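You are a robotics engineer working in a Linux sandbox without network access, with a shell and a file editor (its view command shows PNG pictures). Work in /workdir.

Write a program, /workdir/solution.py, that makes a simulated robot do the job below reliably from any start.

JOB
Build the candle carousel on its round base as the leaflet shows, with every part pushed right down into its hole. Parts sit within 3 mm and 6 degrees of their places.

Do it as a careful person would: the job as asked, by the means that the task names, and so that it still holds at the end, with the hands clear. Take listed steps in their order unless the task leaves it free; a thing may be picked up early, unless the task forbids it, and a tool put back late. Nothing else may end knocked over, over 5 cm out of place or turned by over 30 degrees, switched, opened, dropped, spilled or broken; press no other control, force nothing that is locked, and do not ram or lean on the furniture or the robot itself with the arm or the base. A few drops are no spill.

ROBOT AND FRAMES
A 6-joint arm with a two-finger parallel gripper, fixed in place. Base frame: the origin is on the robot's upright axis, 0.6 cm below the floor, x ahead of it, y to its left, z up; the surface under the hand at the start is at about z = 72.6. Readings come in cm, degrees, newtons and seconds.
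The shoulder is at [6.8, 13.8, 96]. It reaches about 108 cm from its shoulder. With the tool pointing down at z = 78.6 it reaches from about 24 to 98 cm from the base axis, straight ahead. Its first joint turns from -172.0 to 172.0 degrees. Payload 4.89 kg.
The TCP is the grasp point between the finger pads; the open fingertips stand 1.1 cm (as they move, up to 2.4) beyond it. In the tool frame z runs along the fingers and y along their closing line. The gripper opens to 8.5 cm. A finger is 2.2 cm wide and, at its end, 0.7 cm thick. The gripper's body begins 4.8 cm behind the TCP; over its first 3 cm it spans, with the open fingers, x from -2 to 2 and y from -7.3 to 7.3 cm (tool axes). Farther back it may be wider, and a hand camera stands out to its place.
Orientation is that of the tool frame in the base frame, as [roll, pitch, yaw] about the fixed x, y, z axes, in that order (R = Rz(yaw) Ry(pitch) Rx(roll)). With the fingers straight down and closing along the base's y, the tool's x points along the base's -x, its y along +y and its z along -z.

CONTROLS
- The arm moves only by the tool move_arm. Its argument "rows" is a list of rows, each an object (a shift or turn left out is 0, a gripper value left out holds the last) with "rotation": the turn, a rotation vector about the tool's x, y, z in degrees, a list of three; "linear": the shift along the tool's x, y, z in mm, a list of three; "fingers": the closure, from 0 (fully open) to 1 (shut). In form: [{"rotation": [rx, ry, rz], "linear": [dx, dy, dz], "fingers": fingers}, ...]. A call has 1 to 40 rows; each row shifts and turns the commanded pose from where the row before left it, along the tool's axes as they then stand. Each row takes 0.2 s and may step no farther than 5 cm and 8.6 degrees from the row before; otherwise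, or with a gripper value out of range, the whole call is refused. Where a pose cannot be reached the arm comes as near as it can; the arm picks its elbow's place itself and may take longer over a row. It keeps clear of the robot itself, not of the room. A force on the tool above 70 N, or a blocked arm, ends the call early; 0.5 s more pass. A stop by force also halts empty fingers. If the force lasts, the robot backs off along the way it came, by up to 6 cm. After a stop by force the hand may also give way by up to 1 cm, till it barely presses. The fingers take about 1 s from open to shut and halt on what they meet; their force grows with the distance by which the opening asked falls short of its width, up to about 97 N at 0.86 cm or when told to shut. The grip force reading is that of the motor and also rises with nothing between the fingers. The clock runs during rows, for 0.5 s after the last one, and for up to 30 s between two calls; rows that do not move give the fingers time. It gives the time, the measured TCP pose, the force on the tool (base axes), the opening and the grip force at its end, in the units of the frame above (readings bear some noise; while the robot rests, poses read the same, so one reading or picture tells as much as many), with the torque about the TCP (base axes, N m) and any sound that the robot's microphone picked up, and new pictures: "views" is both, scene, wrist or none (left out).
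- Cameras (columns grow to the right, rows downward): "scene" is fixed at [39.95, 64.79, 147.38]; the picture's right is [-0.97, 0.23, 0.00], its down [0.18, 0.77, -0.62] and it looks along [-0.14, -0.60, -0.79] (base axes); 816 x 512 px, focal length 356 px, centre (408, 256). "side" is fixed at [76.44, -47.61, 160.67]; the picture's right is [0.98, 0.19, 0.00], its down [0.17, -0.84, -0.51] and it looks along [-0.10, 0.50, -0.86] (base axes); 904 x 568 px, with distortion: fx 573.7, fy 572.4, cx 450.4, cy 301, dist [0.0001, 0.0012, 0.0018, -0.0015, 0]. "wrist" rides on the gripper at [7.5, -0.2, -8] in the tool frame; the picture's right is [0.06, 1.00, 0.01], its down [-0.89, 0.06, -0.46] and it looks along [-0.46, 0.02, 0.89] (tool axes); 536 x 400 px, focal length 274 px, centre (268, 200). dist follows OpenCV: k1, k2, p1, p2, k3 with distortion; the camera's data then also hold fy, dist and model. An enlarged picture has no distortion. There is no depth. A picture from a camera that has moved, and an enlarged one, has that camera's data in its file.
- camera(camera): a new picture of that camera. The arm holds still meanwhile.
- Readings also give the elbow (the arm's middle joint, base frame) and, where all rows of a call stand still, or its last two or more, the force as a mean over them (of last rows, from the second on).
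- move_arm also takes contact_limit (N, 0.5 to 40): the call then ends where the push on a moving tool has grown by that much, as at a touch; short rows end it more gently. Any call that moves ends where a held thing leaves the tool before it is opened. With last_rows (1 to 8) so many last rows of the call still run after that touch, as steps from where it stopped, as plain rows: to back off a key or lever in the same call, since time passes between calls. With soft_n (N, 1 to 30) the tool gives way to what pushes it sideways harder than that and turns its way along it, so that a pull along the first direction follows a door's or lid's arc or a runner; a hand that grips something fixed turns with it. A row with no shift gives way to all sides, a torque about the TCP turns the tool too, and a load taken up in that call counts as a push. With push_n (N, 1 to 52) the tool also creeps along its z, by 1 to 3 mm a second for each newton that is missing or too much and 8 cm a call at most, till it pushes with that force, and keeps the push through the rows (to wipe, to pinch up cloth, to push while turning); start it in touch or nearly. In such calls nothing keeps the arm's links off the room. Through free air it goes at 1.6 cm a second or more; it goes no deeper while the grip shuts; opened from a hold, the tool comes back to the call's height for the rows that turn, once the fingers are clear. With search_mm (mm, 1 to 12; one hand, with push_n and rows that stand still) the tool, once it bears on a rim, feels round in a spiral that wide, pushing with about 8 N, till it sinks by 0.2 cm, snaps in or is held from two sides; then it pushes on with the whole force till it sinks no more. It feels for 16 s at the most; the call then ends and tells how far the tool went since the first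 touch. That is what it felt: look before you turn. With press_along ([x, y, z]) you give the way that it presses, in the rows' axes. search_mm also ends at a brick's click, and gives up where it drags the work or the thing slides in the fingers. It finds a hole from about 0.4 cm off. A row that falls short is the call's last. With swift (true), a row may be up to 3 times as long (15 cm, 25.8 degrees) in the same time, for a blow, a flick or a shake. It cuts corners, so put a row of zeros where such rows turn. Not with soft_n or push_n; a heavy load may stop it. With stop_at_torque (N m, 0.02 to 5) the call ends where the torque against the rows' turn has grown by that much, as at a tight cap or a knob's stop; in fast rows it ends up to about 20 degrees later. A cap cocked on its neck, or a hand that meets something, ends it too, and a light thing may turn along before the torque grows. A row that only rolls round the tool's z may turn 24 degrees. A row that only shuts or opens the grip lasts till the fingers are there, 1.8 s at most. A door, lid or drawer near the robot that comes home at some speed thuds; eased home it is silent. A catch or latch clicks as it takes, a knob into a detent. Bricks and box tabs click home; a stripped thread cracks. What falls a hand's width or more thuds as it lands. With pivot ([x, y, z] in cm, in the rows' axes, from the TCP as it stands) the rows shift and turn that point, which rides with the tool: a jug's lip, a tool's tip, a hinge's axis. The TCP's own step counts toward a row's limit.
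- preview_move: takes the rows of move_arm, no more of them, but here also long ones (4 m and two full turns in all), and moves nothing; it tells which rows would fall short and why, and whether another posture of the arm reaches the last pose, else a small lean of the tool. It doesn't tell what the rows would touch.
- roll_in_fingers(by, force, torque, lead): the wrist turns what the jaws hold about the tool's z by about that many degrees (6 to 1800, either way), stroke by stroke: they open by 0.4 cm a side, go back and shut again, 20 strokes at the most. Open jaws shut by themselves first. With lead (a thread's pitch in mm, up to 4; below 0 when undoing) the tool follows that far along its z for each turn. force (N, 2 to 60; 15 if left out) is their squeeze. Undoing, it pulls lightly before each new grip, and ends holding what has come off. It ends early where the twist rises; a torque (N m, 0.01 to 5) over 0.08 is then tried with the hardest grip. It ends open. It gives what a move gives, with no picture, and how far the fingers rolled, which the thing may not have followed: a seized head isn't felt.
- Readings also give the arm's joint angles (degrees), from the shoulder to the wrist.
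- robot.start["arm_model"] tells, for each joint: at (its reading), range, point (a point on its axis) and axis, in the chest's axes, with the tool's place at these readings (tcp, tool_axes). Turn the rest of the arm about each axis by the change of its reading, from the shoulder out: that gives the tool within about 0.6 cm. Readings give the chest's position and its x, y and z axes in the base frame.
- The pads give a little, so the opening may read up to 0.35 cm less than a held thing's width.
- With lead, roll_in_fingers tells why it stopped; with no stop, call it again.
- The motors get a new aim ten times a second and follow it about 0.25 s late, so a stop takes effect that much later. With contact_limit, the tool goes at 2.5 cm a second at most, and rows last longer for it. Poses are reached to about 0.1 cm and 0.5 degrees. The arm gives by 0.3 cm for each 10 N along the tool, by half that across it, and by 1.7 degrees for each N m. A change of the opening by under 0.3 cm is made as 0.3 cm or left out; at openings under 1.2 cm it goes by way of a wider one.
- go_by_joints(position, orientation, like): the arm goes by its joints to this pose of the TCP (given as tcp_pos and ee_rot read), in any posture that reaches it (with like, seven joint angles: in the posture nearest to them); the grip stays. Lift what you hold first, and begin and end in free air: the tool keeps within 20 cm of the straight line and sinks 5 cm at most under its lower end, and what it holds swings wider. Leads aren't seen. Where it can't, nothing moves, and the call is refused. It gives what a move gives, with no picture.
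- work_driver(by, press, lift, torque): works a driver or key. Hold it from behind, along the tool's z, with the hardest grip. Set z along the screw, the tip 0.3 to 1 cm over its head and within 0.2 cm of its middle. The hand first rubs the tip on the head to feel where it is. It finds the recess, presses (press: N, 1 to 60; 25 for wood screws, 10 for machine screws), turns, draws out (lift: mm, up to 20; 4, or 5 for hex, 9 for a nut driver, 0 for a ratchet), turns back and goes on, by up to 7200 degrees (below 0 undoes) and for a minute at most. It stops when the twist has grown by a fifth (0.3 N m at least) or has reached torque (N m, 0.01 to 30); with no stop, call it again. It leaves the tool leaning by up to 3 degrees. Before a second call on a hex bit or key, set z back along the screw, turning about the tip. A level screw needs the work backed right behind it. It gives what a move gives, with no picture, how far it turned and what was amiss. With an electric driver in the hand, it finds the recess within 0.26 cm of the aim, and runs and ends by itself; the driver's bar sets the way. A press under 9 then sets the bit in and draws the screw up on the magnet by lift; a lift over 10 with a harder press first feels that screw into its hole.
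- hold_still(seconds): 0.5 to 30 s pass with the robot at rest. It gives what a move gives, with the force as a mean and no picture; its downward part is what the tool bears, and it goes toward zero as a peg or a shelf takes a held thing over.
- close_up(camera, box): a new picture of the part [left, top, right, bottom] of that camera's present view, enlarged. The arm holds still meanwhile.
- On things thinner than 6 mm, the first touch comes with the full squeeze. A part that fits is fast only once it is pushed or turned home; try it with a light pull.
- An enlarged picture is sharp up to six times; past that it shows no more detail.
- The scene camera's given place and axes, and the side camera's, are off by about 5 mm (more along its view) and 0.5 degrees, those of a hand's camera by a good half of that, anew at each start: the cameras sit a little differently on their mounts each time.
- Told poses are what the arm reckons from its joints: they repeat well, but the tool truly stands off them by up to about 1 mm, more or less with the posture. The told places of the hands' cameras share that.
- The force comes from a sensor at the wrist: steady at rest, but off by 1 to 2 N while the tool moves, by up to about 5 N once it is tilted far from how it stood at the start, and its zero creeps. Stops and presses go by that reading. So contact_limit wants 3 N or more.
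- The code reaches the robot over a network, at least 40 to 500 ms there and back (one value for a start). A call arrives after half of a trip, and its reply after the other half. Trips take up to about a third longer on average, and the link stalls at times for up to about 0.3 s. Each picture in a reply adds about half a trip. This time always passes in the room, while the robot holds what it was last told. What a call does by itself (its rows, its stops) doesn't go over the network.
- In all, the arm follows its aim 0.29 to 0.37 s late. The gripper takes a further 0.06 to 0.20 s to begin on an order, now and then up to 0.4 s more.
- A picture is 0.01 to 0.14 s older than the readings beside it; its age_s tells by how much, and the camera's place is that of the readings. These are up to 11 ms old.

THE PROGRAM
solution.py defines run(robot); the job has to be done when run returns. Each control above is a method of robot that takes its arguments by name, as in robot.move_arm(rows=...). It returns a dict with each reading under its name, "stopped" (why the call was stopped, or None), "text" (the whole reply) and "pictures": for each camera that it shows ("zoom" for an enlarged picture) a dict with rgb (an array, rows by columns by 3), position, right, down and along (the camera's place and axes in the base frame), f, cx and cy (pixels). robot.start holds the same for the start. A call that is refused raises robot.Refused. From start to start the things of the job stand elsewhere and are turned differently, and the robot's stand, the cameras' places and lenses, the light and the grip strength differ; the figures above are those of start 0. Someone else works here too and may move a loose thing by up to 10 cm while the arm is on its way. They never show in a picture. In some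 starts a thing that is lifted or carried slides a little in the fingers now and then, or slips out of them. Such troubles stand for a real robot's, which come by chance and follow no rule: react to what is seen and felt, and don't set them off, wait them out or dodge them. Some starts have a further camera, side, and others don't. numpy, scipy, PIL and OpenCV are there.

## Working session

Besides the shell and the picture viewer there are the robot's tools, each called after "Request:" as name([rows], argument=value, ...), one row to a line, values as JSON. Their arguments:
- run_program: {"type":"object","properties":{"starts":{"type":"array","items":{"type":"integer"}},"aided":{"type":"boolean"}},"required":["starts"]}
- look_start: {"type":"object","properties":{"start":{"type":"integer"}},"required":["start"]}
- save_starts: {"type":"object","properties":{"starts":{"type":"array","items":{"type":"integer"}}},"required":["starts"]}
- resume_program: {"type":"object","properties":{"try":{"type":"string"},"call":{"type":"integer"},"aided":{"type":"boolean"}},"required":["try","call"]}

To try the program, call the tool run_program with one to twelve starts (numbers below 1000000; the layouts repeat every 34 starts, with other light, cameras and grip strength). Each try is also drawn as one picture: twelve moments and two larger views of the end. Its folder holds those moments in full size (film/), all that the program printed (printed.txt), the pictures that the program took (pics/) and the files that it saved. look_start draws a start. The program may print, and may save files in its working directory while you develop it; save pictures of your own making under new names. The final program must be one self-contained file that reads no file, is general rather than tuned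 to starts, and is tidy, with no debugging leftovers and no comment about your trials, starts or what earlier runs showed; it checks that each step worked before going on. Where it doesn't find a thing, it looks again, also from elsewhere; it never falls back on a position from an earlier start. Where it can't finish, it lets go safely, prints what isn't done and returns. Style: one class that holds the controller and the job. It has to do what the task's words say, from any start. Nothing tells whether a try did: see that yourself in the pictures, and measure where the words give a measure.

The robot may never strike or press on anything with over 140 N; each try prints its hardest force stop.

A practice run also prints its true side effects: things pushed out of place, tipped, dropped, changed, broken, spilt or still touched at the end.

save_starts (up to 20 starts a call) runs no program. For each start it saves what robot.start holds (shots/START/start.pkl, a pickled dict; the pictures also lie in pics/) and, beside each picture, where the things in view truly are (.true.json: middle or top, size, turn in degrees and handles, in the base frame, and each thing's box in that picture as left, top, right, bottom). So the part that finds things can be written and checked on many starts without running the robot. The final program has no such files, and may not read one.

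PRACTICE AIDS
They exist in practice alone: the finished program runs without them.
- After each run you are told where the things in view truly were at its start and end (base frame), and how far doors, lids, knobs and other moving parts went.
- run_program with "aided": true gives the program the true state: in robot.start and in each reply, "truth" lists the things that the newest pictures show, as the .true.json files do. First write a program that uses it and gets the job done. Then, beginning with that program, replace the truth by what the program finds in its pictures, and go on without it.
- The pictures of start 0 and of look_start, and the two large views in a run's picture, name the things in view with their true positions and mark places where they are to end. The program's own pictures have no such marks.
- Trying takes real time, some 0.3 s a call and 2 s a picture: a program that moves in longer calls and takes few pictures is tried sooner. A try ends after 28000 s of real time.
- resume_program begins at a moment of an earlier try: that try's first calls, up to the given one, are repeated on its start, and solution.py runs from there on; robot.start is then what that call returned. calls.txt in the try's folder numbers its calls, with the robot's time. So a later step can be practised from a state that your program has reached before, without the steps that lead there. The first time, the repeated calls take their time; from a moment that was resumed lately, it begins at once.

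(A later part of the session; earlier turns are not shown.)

```bash
cd /workdir && cat src/n_job.py
```

```text
    def missing(self, kind):
        return ORDER[kind] - sum(part.kind == kind for part in self.parts)

    def convincing(self, result, support=0.33):
        """Whether a fit shows that the thing is there. Less will do when it has been seen again and again."""
        return result.support > support - 0.04 * min(self.failures, 3)

    def search(self, views, centre=None):
        """Finds the parts that aren't accounted for, all over the table or near a place."""
        x, y, z = spots = np.mgrid[-27:44:0.6, -41:64:0.6, -0.6:24:0.6].reshape(3, -1)
        zones = np.select([(x < 20) & (y < 38) & ((z < 11) | (np.hypot(x, y) < 11)), (x < 32) & (y < 45) & (z < 11),
                           (x > 1) & (z < 4) & (self.searching_widely() or centre is not None)], [1, 2, 3])
        spots = put(self.tray.pose, spots.T)
        behind = put(inv(self.leaflet.pose @ LEAFLET_LEAN), spots)
        zones[(behind[:, 0] > 0) & (abs(behind[:, 1]) < 22)] = 0
        if centre is not None:
            zones = 1 * ((zones > 0) & (np.linalg.norm(spots - centre, axis=1) < 16))
        kinds, known = ("turntable", "candle", "cross", "tree", "hub", "vane"), len(self.parts)
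        quests = [*product((UPRIGHT, ANYHOW), kinds), *product((UPRIGHT, ANYHOW, ON_RACK), ["pillar"])]
        for zone, (stance, kind) in product(range(1, zones.max() + 1), quests):
            self.parts += find_parts(kind, self.missing(kind), stance, views, self.others(), spots[zones == zone])
            if zone == 1 and stance == UPRIGHT and self.missing(kind):
                self.search_holes(kind, views)
        for part in self.parts[known:]:
            match_holes(part, views, self.others(part))
            fit(part, showing(views, part), self.others(part), 0.3)

    def search_holes(self, kind, views):
        """Looks for parts by their edges alone, in the holes that take them, where their colour may not stand out."""
        holder = self.holder(kind)
        places = list(holder.pose @ seats_of(kind, self.scale)) if holder else []
        if kind == "pillar":
            places += list(self.tray.pose @ shift((RACK_HOLES - SEATS[kind].depth * Z) * self.scale))
        for part in (thing_at(kind, at, self.scale) for at in places):
            if (self.missing(kind) and fit(part, showing(views, part), self.others(), 0.7).support > 0.36
                    and not overlaps(part, self.others())):
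                self.parts.append(part)

    def survey(self):
        views = self.calibrate(self.find_tray() + self.look_round())
        self.palette = palette_of(views, self.tray)
        for view in views:
            view.colours = colours_in(view, self.palette)
        self.leaflet, self.base = find_leaflet(views, self.tray), thing_at("base", self.tray.pose, self.scale)
        self.set_tray(self.tray.pose, "tray")
        self.fixed[2:] = self.leaflet, self.base
        self.search(views)

    def glance(self, *things, margin=1.0):
        """An enlarged picture of the things from where the hand stands."""
        points = np.vstack([put(thing.pose, thing.shape.skin) for thing in things])
        return self.picture((points[:, None] + ring(margin, 4)).reshape(-1, 3))

    def measure_grip(self, view):
        """Finds how the held part sits in the fingers, and tells how far it has slid.

        One picture tells little of the distance along the line of sight, so the part is taken to sit as before unless
        another pose fits clearly better.
        """
        part, closing = self.held, self.tool[:3, 1]
        pads = put(self.tool, (fingertip(self.gap) - 0.7) * Z)
        across, down = unit(np.cross(closing, pads - view.eye[:3, 3])), closing[2] * closing - Z
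        axes = np.stack([across, closing, np.cross(across, closing)], 1)

        def tried(start, slack, doubt):
            trial = thing_at(part.kind, start, self.scale)
            trial.support = fit(trial, [view], self.others(), 0.4, slack, axes, centre=pads).support
            trial.moved = apart(part.shape, trial.pose, part.pose)
            trial.merit = trial.support + 0.3 * in_colour(trial, view) - 0.03 * trial.moved - doubt
            return trial

        trials = [tried(part.pose, (0.03, 0.05, 0, 0.3, 0.3, 0.3), 0), tried(part.pose, (0.5, 0.1, 0, 2, 8, 2), 0.01)]
        has_slid = abs((put(trials[1].pose @ inv(part.pose), pads) - pads) @ across) > 0.15
        trials += [tried(shift(sag * down) @ about(pads, turn(closing, tip)) @ part.pose, (0.5, 0.1, 0.3, 2, 8, 2),
                         0.013 if has_slid else 0.11)
                   for sag, tip in [*product((0, 0.6, 1.2, 1.8, -0.6), (0, -12, 12, -28, 28)),
                                    *product((-1.8, -1.2, 2.4, 3), [0])]]
        best = max(trials, key=lambda trial: trial.merit)
        LOG("grip", view, [best], slid=best is not trials[0] and best is not trials[1], support=np.array([trials[0].support, best.support]), move=axes.T @ (put(best.pose @ inv(part.pose), pads) - pads), turn=np.degrees(axes.T @ rotvec(best.pose @ inv(part.pose))))
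        if best.support < 0.25:
            self.check_hold()
            raise RuntimeError(f"the {part.kind} isn't seen in the fingers")
        part.pose, part.grip = best.pose, inv(self.tool) @ best.pose
        return best.moved

    # ------------------------------------------------------------ handling parts

    def holder(self, kind):
        """The thing that takes parts of that kind, if it is in its place."""
        return next((thing for thing in [self.base] + self.seated() if thing.kind == SEATS[kind].holder), None)

    def seated(self, kind=None):
        return [part for part in self.parts if part.seat is not None and kind in (None, part.kind)]

    def free_seats(self, kind):
        """Every pose that a further part of that kind may take. The cramped seats by the leaflet come first."""
        seats = seats_of(kind, self.scale)
        for part in self.seated(kind):
            seats = seats[np.linalg.norm(seats[:, :3, 3] - part.seat[:3, 3], axis=1) > 0.5]
        seats = (seats[:, None] @ symmetries(kind)).reshape(-1, 4, 4)
        poses = self.holder(kind).pose @ seats
        toward = (inv(self.tray.pose) @ poses)[:, 0, 3]
        return Record(poses=poses, seats=seats, costs=0.3 * (toward.max() - toward), rise=SEATS[kind].depth + 2)

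    def free_places(self, part):
        """Where a part may be laid down, with the cost of taking it from there to its seat."""
        places, onward = resting_places(part.kind, self.others(part), self.tray), 3.0
        if part.kind == self.due()[0] != "vane":
            rests, which = np.unique(places.rests, return_inverse=True)
            ways = handlings(part.kind, self.scale, self.others(part), places.poses[rests], self.free_seats(part.kind),
                             np.zeros, 20.0)
            onward = np.array([way.cost for way in ways])[which]
        places.costs = places.costs + onward + 1
        return places

    def choose(self, parts, goals, bound=np.inf):
        """The best way to take one of the parts to one of the goals, if there is any that costs under the bound."""
        best = None
        for part in sorted(parts, key=lambda part: -part.pose[2, 2]):
            way, = handlings(part.kind, self.scale, self.others(part), part.pose[None], goals, self.whims, bound)
            if way.grip:
                best, bound = Record(**vars(way), part=part, goals=goals), way.cost
        return best

    def whims(self, count):
        """Random costs that grow while the work doesn't get on, so that a choice that failed isn't repeated."""
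        return self.chance.random(count) * min(max(self.failures, self.idle / 2 - 2), 4)

    def settle(self, tool, within):
        """Brings the tool gently to a pose close by."""
        for _ in range(3):
            if np.linalg.norm((self.tool[:3, 3] - tool[:3, 3]) * [1, 1, 0.3]) < within:
                break
            if self.slide(tool, 0.5, contact_limit=6):
                raise RuntimeError("the hand met something")

    def grasp(self, plan):
        """Goes to a part, looks at it once more and closes the fingers on it."""
        part, grip, width = plan.part, inv(plan.tool) @ plan.part.pose, plan.grip.width
        self.fingers(width + PLAY)
        if not self.travel(plan.tool @ shift(-BACK_OFF * Z)):
            raise RuntimeError(f"there is no clear way to the {part.kind}")
        seen, view = thing_at(part.kind, part.pose, self.scale), self.glance(part, margin=1.5)
        result = fit(seen, [view], self.others(part), 0.4, (0.3, 0.3, 0, 0, 0, 2))
        LOG("before", view, [seen], support=result.support, move=seen.pose[:3, 3] - part.pose[:3, 3], tilt=angle(plan.tool[:3, 2], -Z), cost=getattr(plan, "cost", 0.), skew=plan.grip.skew, grip=grip[:3, 3], axis=grip[:3, 2])
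        if not self.convincing(result) or apart(part.shape, part.pose, seen.pose) > 0.5:
            raise RuntimeError(f"the {part.kind} isn't where it was")
        part.pose, tool = seen.pose, seen.pose @ inv(grip)
        met = self.slide(tool @ shift(-1.5 * Z), 0.5, contact_limit=5) or self.slide(tool, 0.3, contact_limit=5)
        if not met or np.linalg.norm(self.tool[:3, 3] - tool[:3, 3]) < 0.25:
            gently = [{**STILL, "fingers": closure(width + share * PLAY)} for share in (0.6, 0.2, -0.25)]
            # The cross is held in its inner corners by the edges of the pads, where a hard squeeze would force it out.
            lightly = part.kind == "cross" and not plan.grip.skew
            rows = gently + [STILL] if lightly or plan.grip.skew else gently[:2]
            self.send(rows + ([] if lightly else [{"fingers": 1.0}]) + [STILL] * 5)
            LOG("shut", error=(inv(tool) @ self.tool)[:3, 3], gap=self.gap - width, force=self.force, squeeze=_S.last["grip_force"])
            if (0.12 if part.kind == "vane" else width - (0.17 if lightly else 0.35)) < self.gap < width + 0.3:
                self.held, self.weight = part, self.force
                part.grip, part.width, part.pinch = inv(self.tool) @ part.pose, self.gap, self.gap
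                return
            self.fingers(max(self.gap, width) + PLAY)
        self.slide(tool @ shift(-BACK_OFF * Z), 0.6)
        raise RuntimeError(f"the fingers didn't get the {part.kind}")

    def release(self, part):
        self.held = None
        self.fingers(part.width + PLAY)
        if part.kind == "cross":
            self.slip_off(part)
        self.slide(self.tool @ shift(-BACK_OFF * Z), 0.6)

    def slip_off(self, cross):
        """A finger may stay wedged in an inner corner of the cross and take it along. A short way down frees it."""
        level, others, slack = self.tool, self.others(cross), (0.1, 0.5, 0.05, 1, 1, 5)
        for push in (10, 20, 30):
            self.slide(shift(-0.9 * Z) @ level, 0.1, contact_limit=push)
            self.slide(shift(0.9 * Z) @ level, 0.15)
            view = self.glance(cross)
            trials = [thing_at("cross", at, self.scale) for at in (cross.pose, self.tool @ inv(level) @ cross.pose)]
            stayed, lifted = (fit(trial, [view], others, 0.8, slack, level[:3, :3]).support for trial in trials)
            LOG("NOTE", view, trials, stayed=stayed, lifted=lifted)
            if lifted < max(stayed, 0.3):
                break

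    def take(self, plan):
        """Picks a part up, and tells whether it sits squarely in the fingers."""
        part = plan.part
        part.pose = plan.tool @ shift(-plan.aside * Y) @ inv(plan.grip.tool)
        self.grasp(plan)
        squared = plan.grip.square and abs(self.gap - plan.grip.square.width) < 0.12
        part.grip = inv(plan.grip.square.tool) if squared else shift(plan.aside * Y) @ part.grip
        ways = np.vstack([Z, ring(0.5, 8, 0, 1), ring(1, 8, 0, 1)])
        things, load = self.others(self.tray, self.base), self.load()
        room = [clearance(things, shift(np.outer([1, 2, 3], way)) @ self.tool, self.gap, load, 0.1) for way in ways]
        for lift in (3, 2):
            if self.slide(shift(lift * ways[np.round(np.sum(room, 1), 1).argmax()]) @ self.tool, 0.4):
                raise RuntimeError(f"the {part.kind} didn't come up")
            if self.measure_grip(self.glance(part)) < 1.0:
                break
        return squared and plan.grip.skew < 50 or not plan.grip.skew

    def carry(self, goals):
        """Brings the held part over the best of the goals, and tells which that is, if it gets to any."""
        part = self.held
        tools, loose = goals.poses @ inv(part.grip), [other for other in self.others(*self.fixed) if other.seat is None]
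        costs = (goals.costs + access(self.others(), shift(0.15 * Z) @ tools, part.width, goals.rise)
                 + 20 * (distance_to(loose, put(goals.poses, part.shape.skin), 1.0).min(1) < 0.1)
                 + np.abs(joints_for(tools) - joints_for(self.tool)).max(1) / 300 + self.whims(len(tools)))
        for index in np.argsort(costs)[:6]:
            if np.isfinite(costs[index]) and self.travel(shift(goals.rise * Z) @ tools[index]):
                return index
        return None

    def sight(self, part, holder):
        """A picture of a part at or over its seat, and what takes the part as that picture shows it."""
        near = put(holder.pose, holder.shape.points)
        near = near[(np.linalg.norm((near - part.pose[:3, 3])[:, :2], axis=1) < 8) & (near[:, 2] < part.pose[2, 3] + 3)]
        view = self.picture(np.vstack([near, put(part.pose, part.shape.skin)]))
        seen = thing_at(holder.kind, holder.pose, self.scale)
        others = self.others(holder, part) + [part]
        twist = 10 * (part.kind in ("tree", "vane"))
        slack = (0.2, 0.2, 0.1, 0, 0, 0.3) if holder is self.base else (0.2, 0.2, 0.05, 0.5, 0.5, twist)
        result = fit(seen, [view], others, 0.4, slack)
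        LOG("holder", view, [seen, part], support=result.support, samples=result.samples, move=seen.pose[:3, 3] - holder.pose[:3, 3], turn=np.degrees(rotvec(seen.pose @ inv(holder.pose))))
        if not self.convincing(result):
            if result.samples > 120:
                raise RuntimeError(f"the {holder.kind} isn't where it was")
            seen.pose = holder.pose
        if holder is not self.base:
            self.move_with(holder, seen.pose @ inv(holder.pose))
        return view, seen

    def move_with(self, holder, motion):
        """Notes that a part has moved, and with it all that it carries."""
        holder.pose = motion @ holder.pose
        for part in self.seated():
            if SEATS[part.kind].holder == holder.kind:
                self.move_with(part, motion)

    def aim(self, seat):
        """From pictures taken just over the seat, the tool poses at which the held part enters and is home."""
        part, holder, depth = self.held, self.holder(self.held.kind), SEATS[self.held.kind].depth * self.scale
        aside = {"cross": -3.0 * X, "hub": 3.5 * Y}.get(part.kind, 0 * Y)
        self.settle(shift((depth + 0.8) * Z) @ holder.pose @ seat @ inv(part.grip) @ shift(aside), 0.3)
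< truncated lines 246-465 >
...0, 0.7, 1.5, 3), (places, as_held)):
            goals = Record(**{**vars(goals), "poses": shift(short * Z) @ goals.poses})
            index = self.carry(goals)
            if index is not None:
                break
        else:
            raise RuntimeError(f"there is no way to lay the {part.kind} down")
        self.slide(shift(-(0.15 + short) * Z) @ goals.poses[index] @ inv(part.grip), 0.25, contact_limit=3)
        self.release(part)
        self.find_again(part)

    def drag(self, parts):
        """Draws a part that the fingers can't get round toward open space, under a light push of the fingertips."""
        part = parts[self.failures % len(parts)]
        things, skin = self.others(part), put(part.pose, part.shape.skin)
        middle = put(part.pose, part.shape.middle if self.idle % 3 == 2 else bulk_of(part.kind) * self.scale)
        column = middle + np.arange(part.shape.radius, -0.1, -0.1)[:, None] * Z
        touches = pushes(column[(distance_to([part], column, 1.0) < 0.7).argmax()] - 0.4 * Z, 0, (0, 25, 50))
        reach = access(things, touches, 0, 3.0)
        touches, reach = touches[np.argsort(reach)[:24]], np.sort(reach)[:24]
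        ways, shares = ring(3.0, 16), np.array([0, 0.3, 0.6, 1])[:, None, None]
        room = distance_to(things, skin + 0.3 * Z + (shares * ways)[:, :, None], 3.0)
        outward = np.maximum(-20 - put(inv(self.tray.pose), skin + ways[:, None])[..., 0].min(1), 0)
        squeeze = np.minimum(clearance(things, shift(shares * ways)[:, :, None] @ touches, 0).min(0) - 0.2, 0)
        openness = room.mean((0, 2)) + 5 * room.min(2).mean(0) - outward - self.whims(16) / 10
        costs = reach / 10 - 20 * squeeze - openness[:, None]
        way, touch = np.unravel_index(costs.argmin(), costs.shape)
        self.fingers(0.1)
        if not (np.isfinite(costs.min()) and self.travel(shift(3 * Z) @ touches[touch])):
            raise RuntimeError(f"no {part.kind} can be taken")
        self.slide(shift(-1.0 * Z) @ touches[touch], 0.25, contact_limit=3)
        LOG("drag", way=self.tray.pose[:3, :3].T @ ways[way], cost=costs.min(), off=self.tool[:3, 3] - touches[touch][:3, 3], force=self.force)
        lightly = {"push_n": 5, "press_along": (-self.tool[2, :3]).tolist()}
        self.send([STILL] * 5, **lightly)
        self.slide(shift(ways[way]) @ self.tool, 0.2, **lightly)
        LOG("drag", off=self.tool[:3, 3] - touches[touch][:3, 3], force=self.force)
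        self.slide(shift(BACK_OFF * Z) @ self.tool, 0.6)
        self.find_again(part)

    def find_again(self, part):
        spot = np.r_[put(part.pose, part.shape.middle)[:2], self.tray.pose[2, 3]]
        views = [self.look(spot, 13, self.side(azimuth, 28), 30) for azimuth in (90, 180, 270, 0)]
        self.forget(part)
        self.search(views, spot)
        LOG("laid", views[-1], self.parts[-1:], parts=len(self.parts), moved=apart(part.shape, part.pose, self.parts[-1].pose))

    def foreseen(self, kind):
        """The parts of the carousel as they will stand when the last one of that kind is due."""
        things = [self.base]
        for due in list(ORDER)[:list(ORDER).index(kind) + 1]:
            holder = next(thing for thing in things if thing.kind == SEATS[due].holder)
            things += [thing_at(due, holder.pose @ seat, self.scale) for seat in seats_of(due, self.scale)]
        return things[1:] if kind == "vane" else things[1:-1]

    def look_ahead(self):
        """Moves a part that the carousel would put out of the hand's reach, and tells whether there was one."""
        for part in self.parts:
            things = self.others(part) + self.foreseen(part.kind)
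            if awkwardness(part, things) < awkwardness(part, self.others(part)) + 4:
                continue
            plan = self.choose([part], resting_places(part.kind, things, self.tray))
            if plan:
                self.take(plan)
                self.lay_down(plan.goals)
                return True
        return False

    def add(self, kind):
        """Puts one more part of the kind in, or else lays one where it is easier to take."""
        loose = [part for part in self.parts if part.kind == kind and part.seat is None]
        if not loose:
            raise RuntimeError(f"a {kind} is missing")
        for radius in (10, 18, np.inf):
            # What lies on or by the base goes first, as the growing carousel will shut it in.
            near = [part for part in loose if np.linalg.norm(
                put(inv(self.base.pose) @ part.pose, part.shape.skin)[:, :2], axis=1).min() < radius * self.scale]
            plan = near and self.plan(near)
            if plan:
                break
        direct = plan and plan.goals.seats is not None
        if not plan:
            self.drag(loose)
        elif not (self.take(plan) and (direct or plan.grip.skew) and self.insert()):
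            self.lay_down(self.free_places(plan.part) if direct else plan.goals)

    def plan(self, parts):
        """The best way to take one of the parts to a seat, at once or by way of a free place."""
        best = self.choose(parts, self.free_seats(parts[0].kind))
        for part in parts:
            if not best or best.cost > 6:
                best = self.choose([part], self.free_places(part), best.cost if best else np.inf) or best
        return best

    # ------------------------------------------------------------ checking the work

    def look_at_carousel(self):
        tops = [put(part.pose, part.shape.skin)[:, 2].max() - self.tray.pose[2, 3] for part in self.seated()]
        height = max([4, *tops])
        return [self.look(put(self.base.pose, height / 2 * Z), 14, self.side(azimuth, 52), 36, subjects=self.seated())
                for azimuth in (95, 155, 205, 265)]

    def inspect(self):
        """Checks what is built so far. If a part seems to have come out, a wider look round has to confirm it."""
        built = self.seated()
        self.review(self.look_at_carousel(), built)
        self.unsure = len(self.seated()) < len(built)

    def find_base(self, views):
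        """Notes where the base now stands, as it lies loose on the tray."""
        near, others = showing(views, self.base)[-8:], self.others(self.base)

        def tried(start, reach):
            trial = thing_at("base", start, self.scale)
            trial.support = fit(trial, near, others, reach, (3, 3, 0, 0, 0, 20)).support
            return trial

        trials = [tried(self.base.pose, 0.5)]
        if trials[0].support < 0.45:
            evidence = evidence_for({"brown"}, near, [self.tray], self.tray)
            starts = self.base.pose @ shift(np.mgrid[-12:12.5:0.5, -12:12.5:0.5, :1].reshape(3, -1).T)
            inner, outer = (evidence("brown", put(starts, ring(radius, 36, 0, BASE_TOP) * self.scale))
                            for radius in (10.3, 12))
            starts = self.base.pose, starts[(inner - outer).sum(1).argmax()]
            trials += [tried(start @ turn(Z, yaw), 1.5) for start in starts for yaw in range(-40, 50, 10)]
        best = max(trials, key=lambda trial: trial.support)
        LOG("review", kind="base", support=best.support, first=trials[0].support, moved=apart(best.shape, best.pose, self.base.pose))
        if best.support > 0.33 and apart(best.shape, best.pose, self.base.pose) > 0.15:
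            motion = best.pose @ inv(self.base.pose)
            self.move_with(self.base, motion)
            self.follow_tray(views, motion)

    def follow_tray(self, views, motion):
        """Finds out whether the tray, with the parts on it, has shared a motion of the base."""
        trials = [thing_at("tray", at, self.scale) for at in (self.tray.pose, motion @ self.tray.pose)]
        stayed, moved = (fit(trial, views, self.seated(), reach, ON_TABLE).support
                         for trial, reach in zip(trials, (0.3, 1.5)))
        LOG("NOTE", stayed=stayed, moved=moved, by=apart(self.tray.shape, self.tray.pose, trials[1].pose))
        if moved > max(stayed - 0.02, 0.3):
            for part in self.parts:
                spot = np.r_[put(part.pose, part.shape.middle)[:2], self.tray.pose[2, 3] - 0.3]
                if part.seat is None and distance_to([self.tray], spot[None], 1.0)[0] < 0:
                    part.pose = trials[1].pose @ inv(self.tray.pose) @ part.pose
            self.tray.pose = trials[1].pose

    def review(self, views, parts):
        """Checks the parts against the views, and searches for those that are no longer where they were."""
        self.find_base(views)
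        self.steady(views, self.base)
        faint = []
        for part in sorted(parts, key=lambda part: list(ORDER).index(part.kind)):
            holder = part.seat is not None and self.holder(part.kind)
            starts = [part.pose]
            if holder:
                heights = np.arange(0, min(SEATS[part.kind].depth, 1.5) - 0.1, 0.45)
                starts = shift(np.outer(heights, Z)) @ at_rest(part.kind, holder, part.seat)
            trials, near = [thing_at(part.kind, at, self.scale) for at in (part.pose, *starts)], showing(views, part)
            fits = [(fit(trial, near, self.others(part), 0.5 if i else 0.9), trial) for i, trial in enumerate(trials)]
            result, seen = max(fits, key=lambda pair: pair[0].support)
            LOG("review", kind=part.kind, support=result.support, samples=result.samples, moved=apart(part.shape, part.pose, seen.pose))
            if result.support > (0.28 if holder else 0.33):
                part.pose = seen.pose
            elif result.samples > 60:
                self.forget(part)
                if result.support > 0.22:
                    faint.append(part)
        for part in self.parts:
            if part.seat is None and overlaps(part, [other for other in self.others(part) if other.kind == part.kind]):
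                self.forget(part)
        self.search(views)
        for part in faint:
            if self.missing(part.kind):
                self.parts.append(part)
        for kind in ORDER:
            self.sort_out(kind, views)
        LOG("sorted", views[-1], self.seated(), proud=" ".join("%s%.2f" % (p.kind[:2], p.proud) for p in self.seated()), parts=len(self.parts))

    def sort_out(self, kind, views):
        """Notes which parts of a kind are in their holes, and by how much they stand proud."""
        holder, fitting, inside = self.holder(kind), SEATS[kind], []
        place, play = seats_of(kind, self.scale)[0, :3, 3], 1.3 if kind == "cross" else 0.5
        for part in (part for part in self.parts if part.kind == kind):
            part.seat = None
            if holder:
                own = inv(holder.pose) @ part.pose
                part.proud = own[2, 3] - place[2]
                if (abs(np.hypot(*own[:2, 3]) - np.hypot(*place[:2])) < play and angle(own[:3, 2], Z) < 13
                        and -0.5 < part.proud < fitting.depth * self.scale - 0.2 or self.threaded(part)):
                    inside.append(part)
        if holder and kind in ("tree", "vane"):
            if inside:
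                x, y, _ = np.array([put(inv(holder.pose) @ part.pose, part.shape.middle) for part in inside]).T
                twist = np.angle(np.sum((x + 1j * y) ** ORDER[kind]), deg=True) / ORDER[kind]
                holder.pose = holder.pose @ turn(Z, twist)
            else:
                match_holes(holder, views, self.others(holder))
        for part in inside:
            free = self.free_seats(kind)
            nearest = apart(part.shape, free.poses, part.pose).argmin()
            if np.linalg.norm((free.poses[nearest] - part.pose)[:2, 3]) < play or self.threaded(part):
                part.seat = free.seats[nearest]

    def threaded(self, part):
        """Whether the part is a cross that hangs on the shaft, even if cocked on its very tip."""
        places = [put(inv(turntable.pose), part.pose[:3, 3]) for turntable in self.seated("turntable")]
        return part.kind == "cross" and any(np.hypot(x, y) < 0.8 and z < SHAFT_TOP * self.scale + 0.3
                                            for x, y, z in places)

    # ------------------------------------------------------------ the job

    def due(self):
        """The kinds of part that aren't all in, in the leaflet's order."""
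        return [kind for kind, count in ORDER.items() if len(self.seated(kind)) < count]

    def step(self):
        """Does what is due next, and tells whether there was anything left to do."""
        amiss = [part for kind in ORDER for part in self.seated(kind)
                 if part.pushes < (5 if part.proud > 0.3 else 3) and self.amiss(part)]
        if self.palette is None:
            self.survey()
            self.unsure = len(self.parts) < sum(ORDER.values())
        elif self.held:
            self.slide(shift((SEATS[self.held.kind].depth + 1) * Z) @ self.tool, 0.4, contact_limit=8)
            if self.failures % 2 == 0 or self.held.kind != self.due()[0] or not self.insert():
                self.lay_down(self.free_places(self.held))
        elif self.unsure:
            self.review(self.look_round() + self.look_at_carousel(), self.parts)
            self.unsure = False
        elif not self.ready:
            self.ready = self.idle > PATIENCE / 3 or not self.look_ahead()
        elif amiss:
            self.put_right(amiss[0])
        elif self.due():
            self.add(self.due()[0])
        else:
            return False
        return True

    def build(self):
        most = 0
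        while self.idle < PATIENCE:
            MARK(self, (self.due() + [None])[0])
            try:
                if not self.step():
                    break
            except (RuntimeError, self.robot.Refused) as trouble:
                print(trouble)
                LOG("TROUBLE", what=str(trouble))
                self.failures, self.unsure = self.failures + 1, True
            self.idle += 1
            if len(self.seated()) > most:
                most, self.idle, self.failures = len(self.seated()), 0, 0
        self.finish()

    def finish(self):
        """Leaves the hand empty and clear, and tells what isn't done."""
        moves = [lambda: self.held and self.carry(resting_places(self.held.kind, self.others(), self.tray)),
                 lambda: self.held and self.slide(shift(-30 * Z) @ self.tool, 0.4, contact_limit=4),
                 lambda: self.held and self.release(self.held),
                 lambda: self.tray and self.look(self.on_tray(12 * Z), 16, self.side(180, 25), 48)]
        for move in moves:
            try:
                move()
            except (RuntimeError, self.robot.Refused) as trouble:
                print(trouble)
        undone = [f"{ORDER[kind] - len(self.seated(kind))} x {kind} not put in" for kind in self.due()]
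        undone += [f"a {part.kind} stands {10 * part.proud:.0f} mm proud" for part in self.seated() if part.proud > 0.3]
        print("Not done: " + ", ".join(undone) if undone else "The carousel is built.")
```

```bash
cd /workdir && sed -n 244,468p src/n_job.py
```

```text
        aside = {"cross": -3.0 * X, "hub": 3.5 * Y}.get(part.kind, 0 * Y)
        self.settle(shift((depth + 0.8) * Z) @ holder.pose @ seat @ inv(part.grip) @ shift(aside), 0.3)
        view, seen = self.sight(part, holder)
        self.measure_grip(view)
        home = seen.pose @ seat
        entry = shift(depth * Z) @ home
        if part.kind == "cross":
            entry[:2, 3] = put(self.sight(part, self.holder("hub"))[1].pose, SHAFT_TOP * self.scale * Z)[:2]
        tools = np.stack([entry, home]) @ inv(part.grip)
        if clearance(self.others(), tools, self.gap).min() < -0.2:
            raise RuntimeError(f"the hand has no room as the {part.kind} now sits in it")
        self.settle(shift(0.6 * Z) @ tools[0], 1.0)
        return tools

    def enter(self, seat):
        """Lowers the held part gently till it is in its hole, and gives the tool pose at which it will be home."""
        kind, fitting = self.held.kind, SEATS[self.held.kind]
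        for spread in (0.12, 0.24):
            entry, home = self.aim(seat)
            ray = self.held.pose[:3, 3] - (self.tool @ self.lens)[:3, 3]
            nudges = [0 * Z, *ring(spread, 6, np.degrees(np.arctan2(ray[1], ray[0])))[[3, 0, 2, 5, 4, 1]]]
            for count, nudge in enumerate(nudges):
                self.settle(shift(nudge + 0.3 * Z) @ entry, 0.06)
                self.weigh()
                inside = shift(nudge - (min(fitting.depth, 1.7) + 0.1) * Z) @ entry
                self.slide(inside, 0.2, contact_limit=4)
                LOG("down", nudge=nudge, off=self.tool[:3, 3] - entry[:3, 3], force=self.force - self.weight)
                sunk = entry[2, 3] - self.tool[2, 3]
                if sunk > fitting.entered or sunk > 0.08 and self.fits_tightly(entry, inside):
                    return home
                if count == 0:
                    nudges.insert(1, np.clip(sunk * ray / ray[2], -0.4, 0.4) * [1, 1, 0])
                self.slide(shift((max(sunk, 0) + 0.5) * Z) @ self.tool, 0.3)
        raise RuntimeError(f"the {kind} doesn't find its hole")

    def fits_tightly(self, entry, inside):
        """Whether the held part is in a tight hole, where it yields to a push and resists a pull, or on the rim."""
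        fitting, touch = SEATS[self.held.kind], self.tool[2, 3]
        if self.held.kind in ("cross", "vane"):
            return False
        self.slide(inside, 0.1, contact_limit=fitting.push)
        LOG("down", off=self.tool[:3, 3] - entry[:3, 3], force=self.force - self.weight, firm=True)
        if entry[2, 3] - self.tool[2, 3] > (0.35 if self.tool[2, 3] < touch - 0.17 else fitting.entered):
            return True
        pushed = self.tool
        self.slide(shift((0.3 + 0.03 * max(self.force[2] - self.weight[2], 0)) * Z) @ pushed, 0.15)
        self.send([STILL] * 4)
        LOG("NOTE", pull=self.force - self.weight)
        if self.force[2] > self.weight[2] - 1.2:
            return False
        self.slide(pushed, 0.15)
        return True

    def thread(self, cross, home):
        """Runs the held cross down the shaft as far as the light grip takes it, and lets go."""
        cross.pinch = 0.0
        try:
            self.fingers(cross.width - 0.65)
            self.slide(self.level_with(home), 0.2, contact_limit=8)
            for rise in (4.5, 2, 0):
                if self.tool[2, 3] > home[2, 3] + rise - 0.3:
                    met = self.slide(shift(rise * Z) @ home, 0.4, contact_limit=24)
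                    LOG("push", off=self.tool[:3, 3] - home[:3, 3], force=self.force - self.weight, gap=self.gap, squeeze=_S.last["grip_force"])
                    if self.measure_grip(self.glance(cross)) > 0.35 or met:
                        break
            self.ease(cross)
        finally:
            self.release(cross)
        seen = thing_at("cross", cross.pose, self.scale)
        view = self.glance(cross)
        if self.convincing(fit(seen, [view], self.others(cross), 1.0, (0.3, 0.3, 0, 1, 1, 15))):
            LOG("NOTE", view, [seen], move=(seen.pose - cross.pose)[:3, 3], turn=np.degrees(rotvec(seen.pose @ inv(cross.pose))))
            cross.pose = seen.pose

    def line_up(self, cross):
        """Takes the cross where it hangs on the shaft, and brings its holes over the pillars."""
        grip = grips("cross", self.scale)[0]
        tools = cross.pose @ symmetries("cross") @ grip.tool
        self.grasp(Record(part=cross, grip=grip, tool=tools[access(self.others(cross), tools, grip.width, 0).argmin()]))
        self.thread(cross, self.base.pose @ cross.seat @ inv(cross.grip))

    def level_with(self, home):
        """The pose right over a tool pose, at the tool's present height."""
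        return shift((self.tool - home)[2, 3] * Z) @ home

    def press(self, part, home, shares):
        """Pushes a part till the tool is home, with growing shares of the part's usual push."""
        for share in shares:
            for _ in range(20):
                height, push = self.tool[2, 3], min(SEATS[part.kind].push * share, 52)
                rows = [STILL] * 5
                if part.kind == "cross" and height > home[2, 3] + OVER_PINS:
                    # The arm gives sideways under the push, and the shaft alone doesn't guide the cross.
                    rows = rows_along(self.tool, straight_line(self.tool, self.level_with(home), 0.2)) + rows[2:]
                if self.send(rows, push_n=push, press_along=(-self.tool[2, :3]).tolist()):
                    self.send([STILL] * 2)
                    continue
                LOG("push", off=self.tool[:3, 3] - home[:3, 3], force=self.force - self.weight, opening=self.gap)
                if self.tool[2, 3] > height - 0.05 or self.tool[2, 3] < home[2, 3] - 0.2:
                    break
            if self.tool[2, 3] < home[2, 3] + 0.12:
                break
        self.ease(part)

    def push_on_top(self, part, seat, shares):
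        """Pushes a part that stands in its hole down and straight, with the fingertips on top of it."""
        place, gap = top_of(part.kind, self.scale)
        if part.kind == "hub" and self.seated("vane"):
            place = place + top_of("vane", self.scale)[0] * Z
        if part.kind == "cross" and part.seat is not None:
            # With one arm down on its pillar already, the push goes to the arm that stands highest.
            arm = max(ring(6.8 * self.scale, 4), key=lambda hole: part.pose[2, :3] @ hole)
            place = place + arm * (part.pose[2, :3] @ arm > max(part.proud - 0.15, 0.07))
        top = pose((swing(part.pose[:3, 2], Z) @ part.pose)[:3, :3], put(part.pose, place))
        tools = top @ pushes(0 * Z, gap, (0,) if part.kind in ("cross", "hub") else (0, 12, 25))
        askew = 90 - abs(angle(tools[:, None, :3, 0], (top @ symmetries(part.kind))[:, :3, 0]) - 90).max(1)
        things = self.others(*self.seated("turntable")) if part.kind == "cross" else self.others()
        costs = (access(things, shift(0.6 * Z) @ tools, gap, BACK_OFF) + (angle(tools[:, :3, 2], -Z) + askew) / 10
                 + np.abs(joints_for(tools) - joints_for(self.tool)).max(1) / 100)
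        touch = tools[costs.argmin()]
        home = shift(-part.proud * Z) @ touch
        if part.kind == "cross":
            home = self.base.pose @ seat @ shift(place) @ inv(top) @ touch
        self.fingers(gap)
        LOG("NOTE", top=costs.min(), down=(touch - home)[2, 3])
        if np.isfinite(costs.min()) and self.travel(shift(BACK_OFF * Z) @ touch):
            self.settle(shift(2 * Z) @ touch, 0.08)
            self.weigh()
            self.slide(shift(-0.1 * Z) @ touch, 0.3, contact_limit=5)
            self.slide(shift(-0.1 * Z) @ home, 0.4, contact_limit=SEATS[part.kind].push)
            self.press(part, home, shares)
            if part.kind == "cross" and self.gap < gap - 0.1:
                # Under a hard push the fingers creep shut, and would take the shaft along.
                self.fingers(gap + 0.4)
            self.slide(shift(BACK_OFF * Z) @ self.tool, 0.4)

    def ease(self, part):
        """Takes the push off a part. The turntable tips when a tree is pushed, and is let come level again."""
        level = self.tool[2, 3] + 0.22 * (part.kind == "tree")
        for _ in range(3):
            give = np.clip((self.force - self.weight) * [0.015, 0.015, 0.04], -0.3, 2)
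            self.slide(shift(give + (level - self.tool[2, 3]) * Z) @ self.tool, 0.2)
            LOG("ease", off=self.tool[2, 3] - level, force=self.force - self.weight)
            if self.tool[2, 3] > level - 0.06:
                break

    def check_seat(self, part, seat):
        """Makes sure that a part that has just been let go stays in its hole."""
        part.pose = at_rest(part.kind, self.holder(part.kind), seat)
        view, holder = self.sight(part, self.holder(part.kind))
        result = fit(part, [view], self.others(part), 0.4, (0.03, 0.03, 0.1, 2, 2, 2), centre=part.pose[:3, 3])
        off = inv(holder.pose @ seat) @ part.pose
        LOG("seated", view, [part], support=np.array([result.support]), off=off[:3, 3], turn=np.degrees(rotvec(off)))
        if not self.convincing(result) or angle(off[:3, 2], Z) > 12:
            raise RuntimeError(f"the {part.kind} isn't seen in its hole")
        part.seat, part.proud = seat, 0.0

    def insert(self):
        """Puts the held part in, and tells whether it could be done as the part is held."""
        part, goals = self.held, self.free_seats(self.held.kind)
        for _ in range(3):
            index = self.carry(goals)
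            if index is None:
                return False
            if self.measure_grip(self.glance(part)) < 0.5:
                break
        seat = goals.seats[index]
        home = self.enter(seat)
        if part.kind == "cross":
            self.thread(part, home)
            self.push_on_top(part, seat, FIRST_PUSHES)
        else:
            self.press(part, home, FIRST_PUSHES)
            if abs(self.tool[2, 3] - home[2, 3]) > 0.4:
                self.measure_grip(self.glance(part))
                if angle(part.pose[:3, 2], Z) > 12:
                    raise RuntimeError(f"the {part.kind} has turned in the fingers")
            self.release(part)
        self.check_seat(part, seat)
        if len(self.seated(part.kind)) == ORDER[part.kind]:
            self.inspect()
        return True

    def amiss(self, part):
        """Whether a part in its hole stands proud or leans. A cocked hub shows best in the full wheel of vanes."""
        witnesses = self.seated("vane") if part.kind == "hub" and not self.due() else [part]
        braced = any(cross.proud <= FLUSH for cross in self.seated("cross"))
        allowed = {"pillar": np.inf if braced else 0.65, "cross": 0.9, "candle": 2.5,
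                   "hub": np.inf if self.due() else 1.3}.get(part.kind, np.inf)
        return part.proud > FLUSH or angle(sum(witness.pose[:3, 2] for witness in witnesses), Z) > allowed

    def put_right(self, part):
        """Pushes a part home or straight, and counts the pushes that bring it no deeper."""
        proud = part.proud
        part.pushes += 1
        if part.kind == "cross" and proud > OVER_PINS and (
                part.pushes > 1 or apart(part.shape, part.pose, shift(proud * Z) @ self.base.pose @ part.seat) > 0.25):
            self.line_up(part)
        if part.kind in ("pillar", "candle") and proud <= FLUSH:
            self.straighten(part)
        else:
            self.push_on_top(part, part.seat, HARDER_PUSHES if proud > FLUSH else FIRST_PUSHES[:1])
        self.inspect()
        if part.proud < proud - 0.15:
            part.pushes -= 1

    def straighten(self, part):
        """Takes a pillar or a candle that leans in its hole, and sets it upright."""
        upright = pose((swing(part.pose[:3, 2], Z) @ part.pose)[:3, :3], put(self.base.pose, part.seat[:3, 3]))
        plan = self.choose([part], Record(poses=upright @ symmetries(part.kind), seats=[], costs=np.zeros(1), rise=0))
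        if plan:
            self.grasp(plan)
            home = upright @ inv(part.grip)
            self.slide(home, 0.1, contact_limit=10)
            self.press(part, home, FIRST_PUSHES[:1])
            self.release(part)

    def lay_down(self, places):
        """Lays the held part on one of the places, or else on a free place just as it is held, and finds it there."""
        part = self.held
        as_held = resting_places(part.kind, self.others(), self.tray, [(pose(part.pose[:3, :3]), 0)])
        for short, goals in product((0, 0.7, 1.5, 3), (places, as_held)):
            goals = Record(**{**vars(goals), "poses": shift(short * Z) @ goals.poses})
            index = self.carry(goals)
            if index is not None:
```

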